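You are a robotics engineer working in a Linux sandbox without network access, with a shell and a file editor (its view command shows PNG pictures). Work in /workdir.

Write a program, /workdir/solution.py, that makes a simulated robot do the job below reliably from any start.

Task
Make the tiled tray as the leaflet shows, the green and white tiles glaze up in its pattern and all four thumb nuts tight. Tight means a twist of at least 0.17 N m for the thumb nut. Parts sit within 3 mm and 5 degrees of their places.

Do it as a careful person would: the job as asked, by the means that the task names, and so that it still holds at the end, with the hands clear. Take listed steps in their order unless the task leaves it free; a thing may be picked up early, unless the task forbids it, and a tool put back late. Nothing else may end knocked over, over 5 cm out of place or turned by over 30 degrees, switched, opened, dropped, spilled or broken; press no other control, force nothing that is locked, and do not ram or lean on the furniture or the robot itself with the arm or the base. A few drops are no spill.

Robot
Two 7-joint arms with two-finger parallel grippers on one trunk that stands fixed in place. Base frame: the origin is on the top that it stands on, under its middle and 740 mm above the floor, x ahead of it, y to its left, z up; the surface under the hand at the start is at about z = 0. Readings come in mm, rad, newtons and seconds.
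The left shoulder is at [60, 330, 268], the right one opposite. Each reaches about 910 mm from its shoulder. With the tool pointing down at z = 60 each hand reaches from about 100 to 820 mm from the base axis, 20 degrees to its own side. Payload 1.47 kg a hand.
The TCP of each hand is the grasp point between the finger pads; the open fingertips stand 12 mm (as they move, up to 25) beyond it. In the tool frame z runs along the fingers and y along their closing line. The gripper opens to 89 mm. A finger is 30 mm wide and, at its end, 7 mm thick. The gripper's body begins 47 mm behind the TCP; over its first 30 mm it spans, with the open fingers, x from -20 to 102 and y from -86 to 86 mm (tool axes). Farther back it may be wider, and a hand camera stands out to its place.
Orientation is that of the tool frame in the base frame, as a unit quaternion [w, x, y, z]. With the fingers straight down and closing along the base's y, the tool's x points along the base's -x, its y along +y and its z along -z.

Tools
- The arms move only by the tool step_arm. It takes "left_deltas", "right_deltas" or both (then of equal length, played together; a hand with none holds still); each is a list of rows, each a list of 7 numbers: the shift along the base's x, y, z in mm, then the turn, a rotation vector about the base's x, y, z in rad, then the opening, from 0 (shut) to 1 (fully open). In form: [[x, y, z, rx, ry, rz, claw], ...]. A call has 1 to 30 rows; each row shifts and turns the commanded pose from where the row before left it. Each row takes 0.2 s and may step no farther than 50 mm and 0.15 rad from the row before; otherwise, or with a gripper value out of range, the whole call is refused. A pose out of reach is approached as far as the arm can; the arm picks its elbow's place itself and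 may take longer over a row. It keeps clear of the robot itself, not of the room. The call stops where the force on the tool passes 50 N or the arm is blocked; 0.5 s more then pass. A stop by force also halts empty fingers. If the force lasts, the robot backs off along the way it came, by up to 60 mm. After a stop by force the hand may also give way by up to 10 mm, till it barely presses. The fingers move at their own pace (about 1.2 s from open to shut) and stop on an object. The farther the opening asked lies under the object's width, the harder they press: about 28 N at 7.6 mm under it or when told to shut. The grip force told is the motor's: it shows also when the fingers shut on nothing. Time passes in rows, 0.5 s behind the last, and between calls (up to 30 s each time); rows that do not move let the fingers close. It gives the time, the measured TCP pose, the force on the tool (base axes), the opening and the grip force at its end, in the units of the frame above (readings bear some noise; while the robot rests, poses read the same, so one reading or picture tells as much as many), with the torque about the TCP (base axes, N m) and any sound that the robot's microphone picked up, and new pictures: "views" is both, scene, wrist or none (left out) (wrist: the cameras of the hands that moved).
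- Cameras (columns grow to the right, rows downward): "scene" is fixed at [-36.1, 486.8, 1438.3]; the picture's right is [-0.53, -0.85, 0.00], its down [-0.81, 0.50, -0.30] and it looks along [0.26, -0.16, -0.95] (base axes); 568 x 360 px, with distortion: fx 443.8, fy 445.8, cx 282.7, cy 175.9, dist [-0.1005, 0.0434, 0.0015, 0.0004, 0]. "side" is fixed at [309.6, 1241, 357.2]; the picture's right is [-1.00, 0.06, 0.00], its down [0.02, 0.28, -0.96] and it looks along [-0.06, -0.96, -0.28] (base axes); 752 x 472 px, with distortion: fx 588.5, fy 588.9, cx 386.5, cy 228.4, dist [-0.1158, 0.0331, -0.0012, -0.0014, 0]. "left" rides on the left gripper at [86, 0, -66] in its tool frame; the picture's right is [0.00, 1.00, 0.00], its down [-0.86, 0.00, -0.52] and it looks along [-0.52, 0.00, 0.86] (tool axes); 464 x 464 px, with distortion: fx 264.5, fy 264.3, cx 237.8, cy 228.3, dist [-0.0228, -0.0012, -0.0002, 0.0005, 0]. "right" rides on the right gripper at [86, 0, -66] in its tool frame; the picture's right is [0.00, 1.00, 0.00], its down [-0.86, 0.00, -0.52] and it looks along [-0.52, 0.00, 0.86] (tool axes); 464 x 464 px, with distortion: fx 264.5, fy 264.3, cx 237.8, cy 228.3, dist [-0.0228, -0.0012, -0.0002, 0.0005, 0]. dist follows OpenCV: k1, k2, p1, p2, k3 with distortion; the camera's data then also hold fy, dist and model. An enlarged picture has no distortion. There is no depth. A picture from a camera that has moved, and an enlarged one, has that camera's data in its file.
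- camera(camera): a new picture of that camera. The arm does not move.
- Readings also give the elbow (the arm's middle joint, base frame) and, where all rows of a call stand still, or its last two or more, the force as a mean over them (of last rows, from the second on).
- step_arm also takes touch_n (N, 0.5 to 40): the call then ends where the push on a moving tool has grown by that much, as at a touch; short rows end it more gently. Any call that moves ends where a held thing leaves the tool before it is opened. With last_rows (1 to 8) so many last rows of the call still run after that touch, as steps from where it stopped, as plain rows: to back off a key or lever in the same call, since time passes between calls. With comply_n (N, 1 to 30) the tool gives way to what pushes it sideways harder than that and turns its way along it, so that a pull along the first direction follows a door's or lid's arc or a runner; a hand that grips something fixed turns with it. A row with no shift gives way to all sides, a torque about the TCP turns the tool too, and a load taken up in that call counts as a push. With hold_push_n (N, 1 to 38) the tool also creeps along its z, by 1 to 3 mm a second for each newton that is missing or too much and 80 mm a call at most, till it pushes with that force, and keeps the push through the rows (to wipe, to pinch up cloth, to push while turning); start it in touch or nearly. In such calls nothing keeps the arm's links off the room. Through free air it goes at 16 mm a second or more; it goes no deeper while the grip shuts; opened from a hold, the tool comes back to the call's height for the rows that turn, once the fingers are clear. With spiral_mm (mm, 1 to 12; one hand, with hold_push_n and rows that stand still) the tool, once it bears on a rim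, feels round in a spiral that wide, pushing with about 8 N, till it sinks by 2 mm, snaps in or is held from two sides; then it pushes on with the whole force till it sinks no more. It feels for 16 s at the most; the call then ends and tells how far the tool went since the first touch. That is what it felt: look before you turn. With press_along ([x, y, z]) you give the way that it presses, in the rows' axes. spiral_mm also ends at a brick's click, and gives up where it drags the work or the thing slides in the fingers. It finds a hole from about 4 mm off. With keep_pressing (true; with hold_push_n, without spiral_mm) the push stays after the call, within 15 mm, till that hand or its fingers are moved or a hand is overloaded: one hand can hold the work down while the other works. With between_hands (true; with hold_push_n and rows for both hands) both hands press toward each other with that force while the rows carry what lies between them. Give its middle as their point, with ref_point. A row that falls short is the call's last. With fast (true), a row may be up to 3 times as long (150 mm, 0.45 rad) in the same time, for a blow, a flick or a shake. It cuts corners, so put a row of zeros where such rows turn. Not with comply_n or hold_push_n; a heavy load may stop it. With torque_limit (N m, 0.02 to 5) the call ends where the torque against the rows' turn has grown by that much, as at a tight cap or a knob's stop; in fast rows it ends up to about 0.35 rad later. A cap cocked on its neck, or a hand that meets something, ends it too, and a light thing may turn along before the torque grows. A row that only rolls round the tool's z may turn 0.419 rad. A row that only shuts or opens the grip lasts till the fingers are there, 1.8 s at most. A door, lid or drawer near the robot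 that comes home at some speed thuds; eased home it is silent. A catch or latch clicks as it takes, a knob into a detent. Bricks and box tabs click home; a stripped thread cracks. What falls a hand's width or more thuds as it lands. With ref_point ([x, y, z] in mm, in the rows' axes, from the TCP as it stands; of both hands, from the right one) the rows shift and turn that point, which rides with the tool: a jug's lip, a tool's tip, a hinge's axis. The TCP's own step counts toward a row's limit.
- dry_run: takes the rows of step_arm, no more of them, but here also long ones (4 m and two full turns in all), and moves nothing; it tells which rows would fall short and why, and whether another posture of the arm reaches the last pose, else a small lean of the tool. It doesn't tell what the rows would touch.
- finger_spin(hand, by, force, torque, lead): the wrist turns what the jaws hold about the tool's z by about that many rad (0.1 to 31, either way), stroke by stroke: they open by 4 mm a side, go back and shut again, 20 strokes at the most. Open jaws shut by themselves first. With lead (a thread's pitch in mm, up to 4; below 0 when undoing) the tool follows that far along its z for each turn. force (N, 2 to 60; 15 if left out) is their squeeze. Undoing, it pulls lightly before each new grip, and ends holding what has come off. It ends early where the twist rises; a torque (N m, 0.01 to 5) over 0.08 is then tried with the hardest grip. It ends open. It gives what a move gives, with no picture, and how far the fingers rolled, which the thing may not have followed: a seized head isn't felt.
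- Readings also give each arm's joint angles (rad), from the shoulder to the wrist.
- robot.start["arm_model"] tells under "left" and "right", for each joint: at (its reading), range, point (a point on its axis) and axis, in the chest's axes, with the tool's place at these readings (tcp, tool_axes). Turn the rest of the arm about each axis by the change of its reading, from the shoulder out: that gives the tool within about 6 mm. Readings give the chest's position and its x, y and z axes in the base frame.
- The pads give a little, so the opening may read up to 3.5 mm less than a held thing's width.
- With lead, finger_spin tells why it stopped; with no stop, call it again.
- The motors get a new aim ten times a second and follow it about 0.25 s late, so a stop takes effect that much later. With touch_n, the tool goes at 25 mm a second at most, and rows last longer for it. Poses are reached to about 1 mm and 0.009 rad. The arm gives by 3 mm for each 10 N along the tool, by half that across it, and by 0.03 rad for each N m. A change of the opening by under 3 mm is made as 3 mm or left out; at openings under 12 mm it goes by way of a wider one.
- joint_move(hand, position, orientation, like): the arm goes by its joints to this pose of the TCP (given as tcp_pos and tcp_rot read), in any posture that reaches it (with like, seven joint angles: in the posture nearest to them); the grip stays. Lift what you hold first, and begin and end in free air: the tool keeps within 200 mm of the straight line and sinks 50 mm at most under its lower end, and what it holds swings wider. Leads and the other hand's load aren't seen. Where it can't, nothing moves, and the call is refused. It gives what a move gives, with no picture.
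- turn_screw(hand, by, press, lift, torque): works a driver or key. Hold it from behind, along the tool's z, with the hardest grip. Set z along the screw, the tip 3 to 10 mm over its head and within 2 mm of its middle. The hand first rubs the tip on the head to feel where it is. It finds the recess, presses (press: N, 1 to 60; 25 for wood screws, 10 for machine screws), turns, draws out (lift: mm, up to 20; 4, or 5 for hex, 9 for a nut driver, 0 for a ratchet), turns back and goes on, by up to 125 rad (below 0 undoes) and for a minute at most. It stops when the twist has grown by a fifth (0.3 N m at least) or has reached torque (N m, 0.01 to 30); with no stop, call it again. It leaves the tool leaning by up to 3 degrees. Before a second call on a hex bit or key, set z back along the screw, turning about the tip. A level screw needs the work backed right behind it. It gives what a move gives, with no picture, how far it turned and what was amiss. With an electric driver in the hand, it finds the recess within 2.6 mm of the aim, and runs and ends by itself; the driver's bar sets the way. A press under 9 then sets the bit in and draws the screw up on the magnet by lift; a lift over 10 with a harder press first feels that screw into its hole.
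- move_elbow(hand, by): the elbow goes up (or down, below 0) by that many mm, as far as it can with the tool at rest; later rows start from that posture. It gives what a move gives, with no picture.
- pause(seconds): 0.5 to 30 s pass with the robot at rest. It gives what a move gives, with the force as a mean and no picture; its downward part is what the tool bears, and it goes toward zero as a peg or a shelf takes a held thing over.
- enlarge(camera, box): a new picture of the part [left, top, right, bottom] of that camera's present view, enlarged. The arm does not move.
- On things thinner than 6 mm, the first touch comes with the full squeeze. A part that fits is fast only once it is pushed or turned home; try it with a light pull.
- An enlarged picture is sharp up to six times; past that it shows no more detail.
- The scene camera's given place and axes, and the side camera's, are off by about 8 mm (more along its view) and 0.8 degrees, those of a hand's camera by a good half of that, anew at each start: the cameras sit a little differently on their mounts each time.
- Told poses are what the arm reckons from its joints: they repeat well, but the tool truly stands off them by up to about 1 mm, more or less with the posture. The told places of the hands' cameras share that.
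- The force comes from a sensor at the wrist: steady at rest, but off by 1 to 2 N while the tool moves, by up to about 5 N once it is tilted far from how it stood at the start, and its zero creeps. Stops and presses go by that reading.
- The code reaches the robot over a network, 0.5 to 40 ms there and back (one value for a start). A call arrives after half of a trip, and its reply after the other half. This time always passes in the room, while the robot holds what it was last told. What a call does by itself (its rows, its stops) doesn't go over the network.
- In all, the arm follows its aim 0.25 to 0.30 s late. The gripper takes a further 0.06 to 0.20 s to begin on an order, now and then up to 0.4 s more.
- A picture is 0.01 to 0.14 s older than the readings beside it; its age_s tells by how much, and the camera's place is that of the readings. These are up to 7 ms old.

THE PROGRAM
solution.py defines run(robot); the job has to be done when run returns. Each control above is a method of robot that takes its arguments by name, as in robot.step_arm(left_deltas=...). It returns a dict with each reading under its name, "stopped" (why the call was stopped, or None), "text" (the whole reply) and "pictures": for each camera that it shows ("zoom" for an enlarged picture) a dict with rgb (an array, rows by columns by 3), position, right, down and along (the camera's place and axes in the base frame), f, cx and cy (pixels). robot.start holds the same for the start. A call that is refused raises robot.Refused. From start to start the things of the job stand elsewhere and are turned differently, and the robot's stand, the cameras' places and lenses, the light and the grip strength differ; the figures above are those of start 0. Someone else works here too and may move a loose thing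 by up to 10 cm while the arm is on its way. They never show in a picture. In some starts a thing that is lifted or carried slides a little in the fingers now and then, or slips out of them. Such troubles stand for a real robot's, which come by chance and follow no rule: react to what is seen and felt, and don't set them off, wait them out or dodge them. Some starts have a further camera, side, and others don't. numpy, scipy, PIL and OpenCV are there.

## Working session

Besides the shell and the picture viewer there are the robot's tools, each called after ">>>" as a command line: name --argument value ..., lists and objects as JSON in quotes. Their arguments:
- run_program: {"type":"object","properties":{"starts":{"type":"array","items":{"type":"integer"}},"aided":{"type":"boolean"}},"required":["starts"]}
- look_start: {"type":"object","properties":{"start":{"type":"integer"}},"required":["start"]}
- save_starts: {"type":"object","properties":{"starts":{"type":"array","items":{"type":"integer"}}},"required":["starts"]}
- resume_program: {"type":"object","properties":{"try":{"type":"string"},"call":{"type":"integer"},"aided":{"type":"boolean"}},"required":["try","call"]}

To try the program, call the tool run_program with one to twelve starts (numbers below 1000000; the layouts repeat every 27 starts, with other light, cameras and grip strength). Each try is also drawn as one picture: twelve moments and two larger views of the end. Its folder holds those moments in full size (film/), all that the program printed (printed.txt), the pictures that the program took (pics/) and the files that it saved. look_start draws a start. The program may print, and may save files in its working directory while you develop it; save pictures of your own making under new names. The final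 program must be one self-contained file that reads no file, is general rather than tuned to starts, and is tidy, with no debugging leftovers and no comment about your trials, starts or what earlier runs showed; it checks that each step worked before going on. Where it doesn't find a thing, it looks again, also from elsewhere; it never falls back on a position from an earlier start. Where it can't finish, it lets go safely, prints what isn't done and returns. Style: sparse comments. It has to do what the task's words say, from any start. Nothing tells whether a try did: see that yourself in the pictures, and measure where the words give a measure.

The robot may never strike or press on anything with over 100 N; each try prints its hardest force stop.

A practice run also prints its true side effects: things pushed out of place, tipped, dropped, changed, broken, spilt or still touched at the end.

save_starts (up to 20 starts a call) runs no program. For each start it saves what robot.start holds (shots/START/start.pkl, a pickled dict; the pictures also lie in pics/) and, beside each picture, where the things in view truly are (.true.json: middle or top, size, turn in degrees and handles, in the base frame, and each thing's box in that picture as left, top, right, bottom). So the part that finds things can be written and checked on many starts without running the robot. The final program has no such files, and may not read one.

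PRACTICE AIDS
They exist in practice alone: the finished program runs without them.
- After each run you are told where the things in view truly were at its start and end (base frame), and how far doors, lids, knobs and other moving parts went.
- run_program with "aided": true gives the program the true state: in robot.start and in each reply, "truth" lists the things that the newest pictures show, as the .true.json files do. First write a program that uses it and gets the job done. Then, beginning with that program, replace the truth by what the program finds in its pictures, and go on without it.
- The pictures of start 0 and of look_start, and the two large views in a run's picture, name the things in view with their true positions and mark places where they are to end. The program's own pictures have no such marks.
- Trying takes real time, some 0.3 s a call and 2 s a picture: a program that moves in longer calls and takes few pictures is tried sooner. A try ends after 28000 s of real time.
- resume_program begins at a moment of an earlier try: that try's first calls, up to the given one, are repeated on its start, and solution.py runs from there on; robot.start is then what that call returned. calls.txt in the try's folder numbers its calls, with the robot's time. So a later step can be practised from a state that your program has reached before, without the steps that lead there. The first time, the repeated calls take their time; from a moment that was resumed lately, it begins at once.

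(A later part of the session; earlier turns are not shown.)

>>> run_program --starts '[6,12,19,22,3,7,17,20]' --aided true

```text
start 6: the program ran to its end; ended at 519 s after 296 calls; force stops 0; side effects: none; picture: runs/017_start6/film.png
truly, at the start (base frame, mm): tray board middle [317.0, 9.0, 19.0], turned 179.0 degrees; long rail middle [224.0, -337.0, 10.0], turned -91.0 degrees; short rail middle [47.0, -173.0, 10.0], turned 154.0 degrees; long rail middle [296.0, -314.0, 10.0], turned -83.0 degrees; short rail middle [543.0, -378.0, 10.0], turned 132.0 degrees; white tile middle [402.0, 290.0, 17.0], turned -4.0 degrees; white tile middle [252.0, 360.0, 17.0], turned -26.0 degrees; green tile middle [179.0, 213.0, 17.0], turned -26.0 degrees; green tile middle [216.0, 286.0, 17.0], turned -26.0 degrees; green tile middle [396.0, 208.0, 17.0], turned -4.0 degrees; green tile middle [408.0, 371.0, 17.0], turned -4.0 degrees; thumb nut middle [286.0, -153.0, 8.0], turned 83.0 degrees; thumb nut middle [459.0, -191.0, 8.0], turned 171.0 degrees; thumb nut middle [431.0, -293.0, 8.0], turned -87.0 degrees; thumb nut middle [473.0, -80.0, 8.0], turned -72.0 degrees; tile rest middle [402.0, 290.0, 6.0], turned -94.0 degrees
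truly, at the end (base frame, mm): tray board middle [262.0, 4.0, 19.0], turned 177.0 degrees; long rail middle [266.0, 89.0, 20.0], turned -3.0 degrees; short rail middle [47.0, -173.0, 10.0], turned 154.0 degrees; long rail middle [257.0, -83.0, 20.0], turned -3.0 degrees; short rail middle [543.0, -378.0, 10.0], turned 132.0 degrees; white tile middle [234.0, -20.0, 15.0], turned -93.0 degrees; white tile middle [223.0, 155.0, 19.0], turned -95.0 degrees; green tile middle [179.0, 213.0, 17.0], turned -26.0 degrees; green tile middle [216.0, 286.0, 17.0], turned -26.0 degrees; green tile middle [396.0, 208.0, 17.0], turned -4.0 degrees; green tile middle [408.0, 371.0, 17.0], turned -4.0 degrees; thumb nut middle [286.0, -153.0, 8.0], turned 83.0 degrees; thumb nut middle [459.0, -191.0, 8.0], turned 171.0 degrees; thumb nut middle [431.0, -293.0, 8.0], turned -87.0 degrees; thumb nut middle [473.0, -80.0, 8.0], turned -72.0 degrees; tile rest middle [216.0, 286.0, 6.0], turned -116.0 degrees
The tray is not finished: the right hand did not get to its aim. Still to be fitted: white tile, green tile, green tile, green tile, green tile, short rail, short rail, thumb nut, thumb nut, thumb nut, thumb nut.
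The hands may not be clear: the right hand did not get to its aim.
sim 519 real 476 cpu 51 placed 3 tight 0 73:X | 137:X | 145:left hand did not get to its aim | 148:left hand did not get to its aim | 149:left hand did not get to its aim | 199:X | 268:X | 282:right hand did not get to its aim | 289:right hand did not get to its aim | 290:right hand did not get to its aim | 291:right hand did not get to it

start 12: the program ran to its end; ended at 1174 s after 594 calls; force stops 0; side effects: none; picture: runs/017_start12/film.png
truly, at the start (base frame, mm): tray board middle [321.0, 105.0, 19.0], turned 1.0 degrees; long rail middle [261.0, -187.0, 10.0], turned 101.0 degrees; short rail middle [397.0, -398.0, 10.0], turned -45.0 degrees; long rail middle [510.0, -184.0, 10.0], turned 177.0 degrees; short rail middle [470.0, -8.0, 10.0], turned 89.0 degrees; white tile middle [423.0, 359.0, 17.0], turned 34.0 degrees; white tile middle [169.0, 474.0, 17.0], turned 25.0 degrees; green tile middle [240.0, 326.0, 17.0], turned 25.0 degrees; green tile middle [204.0, 400.0, 17.0], turned 25.0 degrees; green tile middle [469.0, 291.0, 17.0], turned 34.0 degrees; green tile middle [376.0, 427.0, 17.0], turned 34.0 degrees; thumb nut middle [401.0, -243.0, 8.0], turned 4.0 degrees; thumb nut middle [420.0, -60.0, 8.0], turned -147.0 degrees; thumb nut middle [181.0, -182.0, 8.0], turned 164.0 degrees; thumb nut middle [526.0, -340.0, 8.0], turned -153.0 degrees; tile rest middle [423.0, 359.0, 6.0], turned -56.0 degrees
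truly, at the end (base frame, mm): tray board middle [321.0, 104.0, 19.0], turned 0.0 degrees; long rail middle [41.0, 121.0, 9.0], turned 130.0 degrees; short rail middle [397.0, -398.0, 10.0], turned -45.0 degrees; long rail middle [322.0, 17.0, 20.0], turned 0.0 degrees; short rail middle [470.0, -8.0, 10.0], turned 89.0 degrees; white tile middle [423.0, 359.0, 17.0], turned 34.0 degrees; white tile middle [169.0, 474.0, 17.0], turned 25.0 degrees; green tile middle [240.0, 326.0, 17.0], turned 25.0 degrees; green tile middle [204.0, 400.0, 17.0], turned 25.0 degrees; green tile middle [469.0, 291.0, 17.0], turned 34.0 degrees; green tile middle [376.0, 427.0, 17.0], turned 34.0 degrees; thumb nut middle [401.0, -243.0, 8.0], turned 4.0 degrees; thumb nut middle [421.0, -60.0, 8.0], turned -147.0 degrees; thumb nut middle [181.0, -182.0, 8.0], turned 164.0 degrees; thumb nut middle [526.0, -340.0, 8.0], turned -153.0 degrees; tile rest middle [204.0, 400.0, 6.0], turned -65.0 degrees
The tray is not finished: the right hand did not get to its aim. Still to be fitted: long rail, white tile, white tile, green tile, green tile, green tile, green tile, short rail, short rail, thumb nut, thumb nut, thumb nut, thumb nut.
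The hands may not be clear: the right hand did not get to its aim.
sim 1174 real 1014 cpu 115 placed 1 tight 0 58:X | 104:X | 264:long rail could not be taken in a way that suits its place | 423:long rail could not be taken in a way that suits its place | 584:long rail could not be taken in a way that suits its place | 588:right hand did not get to its aim | 589:right hand did not get to its aim | 591:right

start 19: the program ran to its end; ended at 1554 s after 812 calls; force stops 0; side effects: none; picture: runs/017_start19/film.png
truly, at the start (base frame, mm): tray board middle [331.0, -12.0, 19.0], turned -89.0 degrees; long rail middle [235.0, -350.0, 10.0], turned -90.0 degrees; short rail middle [477.0, -551.0, 10.0], turned 38.0 degrees; long rail middle [286.0, -426.0, 10.0], turned 90.0 degrees; short rail middle [444.0, -336.0, 10.0], turned -1.0 degrees; white tile middle [419.0, 269.0, 17.0], turned 4.0 degrees; white tile middle [279.0, 351.0, 17.0], turned -31.0 degrees; green tile middle [195.0, 210.0, 17.0], turned -31.0 degrees; green tile middle [237.0, 280.0, 17.0], turned -31.0 degrees; green tile middle [425.0, 187.0, 17.0], turned 4.0 degrees; green tile middle [413.0, 351.0, 17.0], turned 4.0 degrees; thumb nut middle [499.0, -28.0, 8.0], turned -168.0 degrees; thumb nut middle [312.0, -199.0, 8.0], turned 58.0 degrees; thumb nut middle [437.0, -176.0, 8.0], turned 32.0 degrees; thumb nut middle [364.0, -468.0, 8.0], turned -71.0 degrees; leaflet middle [648.0, -43.0, 133.0], turned -86.0 degrees
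truly, at the end (base frame, mm): tray board middle [282.0, -47.0, 19.0], turned -90.0 degrees; long rail middle [368.0, -47.0, 20.0], turned 90.0 degrees; short rail middle [477.0, -551.0, 10.0], turned 38.0 degrees; long rail middle [196.0, -47.0, 20.0], turned 90.0 degrees; short rail middle [444.0, -336.0, 10.0], turned -1.0 degrees; white tile middle [306.0, -72.0, 15.0], turned 179.0 degrees; white tile middle [257.0, -22.0, 15.0], turned 0.0 degrees; green tile middle [256.0, 31.0, 15.0], turned 180.0 degrees; green tile middle [231.0, -99.0, 15.0], turned -90.0 degrees; green tile middle [334.0, 6.0, 15.0], turned -90.0 degrees; green tile middle [377.0, 145.0, 5.0], turned -33.0 degrees; thumb nut middle [499.0, -28.0, 8.0], turned -168.0 degrees; thumb nut middle [312.0, -199.0, 8.0], turned 58.0 degrees; thumb nut middle [437.0, -176.0, 8.0], turned 32.0 degrees; thumb nut middle [364.0, -468.0, 8.0], turned -71.0 degrees; tile rest middle [421.0, 281.0, 6.0], turned -86.0 degrees
The tray is not finished: the green tile is not at the height that was expected. Still to be fitted: green tile, short rail, short rail, thumb nut, thumb nut, thumb nut, thumb nut.
sim 1554 real 1439 cpu 192 placed 7 tight 0 76:X | 109:part slipped out of fingers | 159:left hand did not get to its aim | 187:green tile is no longer where it was | 273:X | 324:X | 342:right hand did not get to its aim | 347:right hand did not get to its aim | 352:right hand did not get to its aim | 357:right hand did not get to its aim | 3

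start 22: the program ran to its end; ended at 1645 s after 875 calls; force stops 1, the hardest at 56 N; side effects: none; picture: runs/017_start22/film.png
truly, at the start (base frame, mm): tray board middle [334.0, -53.0, 19.0], turned -68.0 degrees; long rail middle [178.0, -403.0, 10.0], turned 83.0 degrees; short rail middle [121.0, -151.0, 10.0], turned -100.0 degrees; long rail middle [239.0, -372.0, 10.0], turned -85.0 degrees; short rail middle [412.0, -413.0, 10.0], turned 4.0 degrees; white tile middle [406.0, 238.0, 17.0], turned -12.0 degrees; white tile middle [230.0, 308.0, 17.0], turned 3.0 degrees; green tile middle [238.0, 144.0, 17.0], turned 3.0 degrees; green tile middle [234.0, 226.0, 17.0], turned 3.0 degrees; green tile middle [389.0, 158.0, 17.0], turned -12.0 degrees; green tile middle [424.0, 318.0, 17.0], turned -12.0 degrees; thumb nut middle [402.0, -240.0, 8.0], turned 58.0 degrees; thumb nut middle [302.0, -282.0, 8.0], turned 120.0 degrees; thumb nut middle [359.0, -495.0, 8.0], turned 72.0 degrees; thumb nut middle [525.0, -490.0, 8.0], turned -13.0 degrees; tile rest middle [406.0, 238.0, 6.0], turned -102.0 degrees
truly, at the end (base frame, mm): tray board middle [185.0, -22.0, 19.0], turned -66.0 degrees; long rail middle [264.0, 14.0, 20.0], turned 114.0 degrees; short rail middle [231.0, -124.0, 20.0], turned -156.0 degrees; long rail middle [320.0, -199.0, 10.0], turned -156.0 degrees; short rail middle [258.0, 355.0, 13.0], turned 100.0 degrees; white tile middle [152.0, -9.0, 15.0], turned -156.0 degrees; white tile middle [219.0, -36.0, 15.0], turned 24.0 degrees; green tile middle [131.0, 38.0, 15.0], turned 25.0 degrees; green tile middle [240.0, -81.0, 15.0], turned 24.0 degrees; green tile middle [161.0, -90.0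, 15.0], turned 114.0 degrees; green tile middle [210.0, 46.0, 15.0], turned -66.0 degrees; thumb nut middle [395.0, -245.0, 8.0], turned 73.0 degrees; thumb nut middle [302.0, -282.0, 8.0], turned 120.0 degrees; thumb nut middle [359.0, -495.0, 8.0], turned 72.0 degrees; thumb nut middle [525.0, -490.0, 8.0], turned -13.0 degrees; tile rest middle [266.0, 338.0, 6.0], turned -80.0 degrees
The tray is not finished: the long rail has slid too far in the fingers. Still to be fitted: long rail, short rail, thumb nut, thumb nut, thumb nut, thumb nut.
sim 1645 real 1463 cpu 150 placed 8 tight 0 74:long rail is no longer where it was | 106:long rail is no longer where it was | 139:long rail is no longer where it was | 210:X | 222:right hand did not get to its aim | 239:right hand did not get to its aim | 244:right hand did not get to its aim | 291:X | 352:X | 367:green tile is no longer whe

start 3: the program ran to its end; ended at 765 s after 382 calls; force stops 0; side effects: none; picture: runs/017_start3/film.png
truly, at the start (base frame, mm): tray board middle [363.0, 329.0, 19.0], turned -174.0 degrees; long rail middle [89.0, 123.0, 10.0], turned -84.0 degrees; short rail middle [197.0, 67.0, 10.0], turned -94.0 degrees; long rail middle [249.0, 12.0, 10.0], turned -95.0 degrees; short rail middle [356.0, 78.0, 10.0], turned -87.0 degrees; white tile middle [456.0, 616.0, 17.0], turned 5.0 degrees; white tile middle [161.0, 586.0, 17.0], turned -13.0 degrees; green tile middle [124.0, 426.0, 17.0], turned -13.0 degrees; green tile middle [142.0, 506.0, 17.0], turned -13.0 degrees; green tile middle [463.0, 534.0, 17.0], turned 5.0 degrees; green tile middle [448.0, 697.0, 17.0], turned 5.0 degrees; thumb nut middle [147.0, 234.0, 8.0], turned 89.0 degrees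; thumb nut middle [424.0, 139.0, 8.0], turned 166.0 degrees; thumb nut middle [557.0, -44.0, 8.0], turned 38.0 degrees; thumb nut middle [448.0, 6.0, 8.0], turned -76.0 degrees; leaflet middle [623.0, 277.0, 133.0], turned -91.0 degrees
truly, at the end (base frame, mm): tray board middle [365.0, 271.0, 19.0], turned -176.0 degrees; long rail middle [223.0, 741.0, 9.0], turned -148.0 degrees; short rail middle [197.0, 67.0, 10.0], turned -94.0 degrees; long rail middle [371.0, 185.0, 20.0], turned 4.0 degrees; short rail middle [355.0, 48.0, 10.0], turned -86.0 degrees; white tile middle [456.0, 616.0, 17.0], turned 5.0 degrees; white tile middle [161.0, 586.0, 17.0], turned -13.0 degrees; green tile middle [124.0, 426.0, 17.0], turned -13.0 degrees; green tile middle [142.0, 506.0, 17.0], turned -13.0 degrees; green tile middle [463.0, 534.0, 17.0], turned 5.0 degrees; green tile middle [448.0, 697.0, 17.0], turned 5.0 degrees; thumb nut middle [144.0, 234.0, 8.0], turned 88.0 degrees; thumb nut middle [424.0, 139.0, 8.0], turned 166.0 degrees; thumb nut middle [557.0, -44.0, 8.0], turned 38.0 degrees; thumb nut middle [448.0, 6.0, 8.0], turned -76.0 degrees; tile rest middle [142.0, 506.0, 6.0], turned -103.0 degrees
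The tray is not finished: the long rail could not be taken in a way that suits its place. Still to be fitted: long rail, white tile, white tile, green tile, green tile, green tile, green tile, short rail, short rail, thumb nut, thumb nut, thumb nut, thumb nut.
sim 765 real 683 cpu 107 placed 1 tight 0 22:right hand did not get to its aim | 76:X | 129:X | 152:fingers found no room beside thumb nut | 164:thumb nut is no longer where it was | 169:long rail is no longer where it was | 179:right hand did not get to its aim | 195:right hand did not get to its aim | 380:long rail could not be taken in a

start 7: the program ran to its end; ended at 1208 s after 652 calls; force stops 0; side effects: none; picture: runs/017_start7/film.png
truly, at the start (base frame, mm): tray board middle [314.0, 264.0, 19.0], turned -180.0 degrees; long rail middle [233.0, -62.0, 10.0], turned -86.0 degrees; short rail middle [367.0, -251.0, 10.0], turned 97.0 degrees; long rail middle [444.0, 56.0, 10.0], turned -4.0 degrees; short rail middle [532.0, -97.0, 10.0], turned -1.0 degrees; white tile middle [449.0, 517.0, 17.0], turned -9.0 degrees; white tile middle [253.0, 594.0, 17.0], turned -14.0 degrees; green tile middle [214.0, 435.0, 17.0], turned -14.0 degrees; green tile middle [233.0, 514.0, 17.0], turned -14.0 degrees; green tile middle [436.0, 436.0, 17.0], turned -9.0 degrees; green tile middle [463.0, 598.0, 17.0], turned -9.0 degrees; thumb nut middle [467.0, -15.0, 8.0], turned 9.0 degrees; thumb nut middle [116.0, 2.0, 8.0], turned 102.0 degrees; thumb nut middle [221.0, 134.0, 8.0], turned 127.0 degrees; thumb nut middle [316.0, 109.0, 8.0], turned 70.0 degrees; tile rest middle [449.0, 517.0, 6.0], turned -99.0 degrees
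truly, at the end (base frame, mm): tray board middle [363.0, 239.0, 19.0], turned 173.0 degrees; long rail middle [375.0, 324.0, 20.0], turned -8.0 degrees; short rail middle [367.0, -251.0, 10.0], turned 97.0 degrees; long rail middle [352.0, 153.0, 20.0], turned -8.0 degrees; short rail middle [532.0, -97.0, 10.0], turned -1.0 degrees; white tile middle [392.0, 262.0, 15.0], turned -98.0 degrees; white tile middle [334.0, 217.0, 15.0], turned -98.0 degrees; green tile middle [214.0, 435.0, 17.0], turned -14.0 degrees; green tile middle [392.0, 388.0, 5.0], turned 24.0 degrees; green tile middle [472.0, 346.0, 5.0], turned -7.0 degrees; green tile middle [319.0, 296.0, 15.0], turned -8.0 degrees; thumb nut middle [467.0, -15.0, 8.0], turned 9.0 degrees; thumb nut middle [116.0, 2.0, 8.0], turned 102.0 degrees; thumb nut middle [221.0, 134.0, 8.0], turned 127.0 degrees; thumb nut middle [316.0, 109.0, 8.0], turned 70.0 degrees; tile rest middle [447.0, 524.0, 6.0], turned -103.0 degrees
The tray is not finished: the green tile is not at the height that was expected. Still to be fitted: green tile, green tile, green tile, short rail, short rail, thumb nut, thumb nut, thumb nut, thumb nut.
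sim 1208 real 1129 cpu 160 placed 5 tight 0 72:X | 102:X | 195:X | 237:fingers found no room beside white tile | 248:white tile is no longer where it was | 270:white tile is no longer where it was | 288:white tile is no longer where it was | 300:white tile is no longer where it was | 358:X | 424:part slipped out of fingers | 488:fingers misse

start 17: the program ran to its end; ended at 1619 s after 991 calls; force stops 0; side effects: none; picture: runs/017_start17/film.png
truly, at the start (base frame, mm): tray board middle [315.0, 202.0, 19.0], turned -97.0 degrees; long rail middle [416.0, -262.0, 10.0], turned 8.0 degrees; short rail middle [495.0, 44.0, 10.0], turned 88.0 degrees; long rail middle [236.0, -74.0, 10.0], turned -103.0 degrees; short rail middle [102.0, -18.0, 10.0], turned 89.0 degrees; white tile middle [426.0, 468.0, 17.0], turned -19.0 degrees; white tile middle [214.0, 553.0, 17.0], turned 15.0 degrees; green tile middle [257.0, 394.0, 17.0], turned 15.0 degrees; green tile middle [235.0, 473.0, 17.0], turned 15.0 degrees; green tile middle [400.0, 391.0, 17.0], turned -19.0 degrees; green tile middle [453.0, 546.0, 17.0], turned -19.0 degrees; thumb nut middle [457.0, 252.0, 8.0], turned 149.0 degrees; thumb nut middle [351.0, 7.0, 8.0], turned 19.0 degrees; thumb nut middle [447.0, -168.0, 8.0], turned -153.0 degrees; thumb nut middle [317.0, -41.0, 8.0], turned -115.0 degrees; leaflet middle [661.0, 138.0, 133.0], turned -81.0 degrees
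truly, at the end (base frame, mm): tray board middle [309.0, 204.0, 19.0], turned -99.0 degrees; long rail middle [394.0, 190.0, 20.0], turned 81.0 degrees; short rail middle [326.0, 313.0, 20.0], turned 171.0 degrees; long rail middle [224.0, 217.0, 20.0], turned -99.0 degrees; short rail middle [292.0, 94.0, 20.0], turned -9.0 degrees; white tile middle [331.0, 175.0, 15.0], turned -9.0 degrees; white tile middle [289.0, 232.0, 15.0], turned -8.0 degrees; green tile middle [296.0, 282.0, 15.0], turned -9.0 degrees; green tile middle [324.0, 124.0, 15.0], turned -9.0 degrees; green tile middle [252.0, 161.0, 15.0], turned 81.0 degrees; green tile middle [367.0, 246.0, 15.0], turned -99.0 degrees; thumb nut middle [377.0, 81.0, 43.0], turned -82.0 degrees; thumb nut middle [207.0, 107.0, 43.0], turned 104.0 degrees; thumb nut middle [241.0, 327.0, 43.0], turned -140.0 degrees; thumb nut middle [411.0, 300.0, 43.0], turned 146.0 degrees; tile rest middle [426.0, 468.0, 6.0], turned -109.0 degrees
sim 1619 real 1533 cpu 135 placed 14 tight 4 60:X | 113:X | 186:X | 246:X | 290:X | 362:X | 421:X | 441:part slipped out of fingers | 468:part slipped out of fingers | 480:fingers found no room beside green tile | 522:X | 592:X | 618:X | 674:X | 742:X | 796:X | 868:part slipped out of fingers | 950:X

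start 20: the program ran to its end; ended at 1830 s after 1030 calls; force stops 0; side effects: none; picture: runs/017_start20/film.png
truly, at the start (base frame, mm): tray board middle [349.0, 174.0, 19.0], turned -93.0 degrees; long rail middle [115.0, -101.0, 10.0], turned 91.0 degrees; short rail middle [317.0, -136.0, 10.0], turned -86.0 degrees; long rail middle [211.0, -119.0, 10.0], turned -111.0 degrees; short rail middle [398.0, -96.0, 10.0], turned -110.0 degrees; white tile middle [381.0, 458.0, 17.0], turned -32.0 degrees; white tile middle [181.0, 534.0, 17.0], turned 10.0 degrees; green tile middle [211.0, 372.0, 17.0], turned 10.0 degrees; green tile middle [196.0, 453.0, 17.0], turned 10.0 degrees; green tile middle [338.0, 388.0, 17.0], turned -32.0 degrees; green tile middle [425.0, 528.0, 17.0], turned -32.0 degrees; thumb nut middle [168.0, 164.0, 8.0], turned -50.0 degrees; thumb nut middle [578.0, -117.0, 8.0], turned -95.0 degrees; thumb nut middle [580.0, -40.0, 8.0], turned 74.0 degrees; thumb nut middle [467.0, -13.0, 8.0], turned -100.0 degrees; leaflet middle [623.0, 242.0, 133.0], turned -92.0 degrees
truly, at the end (base frame, mm): tray board middle [301.0, 120.0, 19.0], turned -98.0 degrees; long rail middle [216.0, 132.0, 20.0], turned 82.0 degrees; short rail middle [318.0, 231.0, 20.0], turned -8.0 degrees; long rail middle [387.0, 108.0, 20.0], turned -98.0 degrees; short rail middle [224.0, -241.0, 9.0], turned 151.0 degrees; white tile middle [323.0, 92.0, 15.0], turned 172.0 degrees; white tile middle [280.0, 148.0, 15.0], turned -8.0 degrees; green tile middle [288.0, 199.0, 15.0], turned 172.0 degrees; green tile middle [316.0, 41.0, 15.0], turned -8.0 degrees; green tile middle [360.0, 164.0, 15.0], turned -98.0 degrees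; green tile middle [244.0, 76.0, 15.0], turned -99.0 degrees; thumb nut middle [168.0, 164.0, 8.0], turned -50.0 degrees; thumb nut middle [578.0, -117.0, 8.0], turned -95.0 degrees; thumb nut middle [580.0, -40.0, 8.0], turned 74.0 degrees; thumb nut middle [467.0, -13.0, 8.0], turned -100.0 degrees; cactus middle [645.0, -350.0, 81.0], turned 40.0 degrees
The tray is not finished: the left hand did not get to its aim. Still to be fitted: short rail, thumb nut, thumb nut, thumb nut, thumb nut.
sim 1830 real 1633 cpu 156 placed 9 tight 0 70:X | 107:X | 142:fingers found no room beside long rail | 194:X | 228:X | 258:part slipped out of fingers | 315:X | 371:X | 391:green tile is no longer where it was | 414:green tile is not at height that was expected | 512:X | 578:X | 632:X | 701:X | 720:part slipped out of fingers | 833:part slip
```

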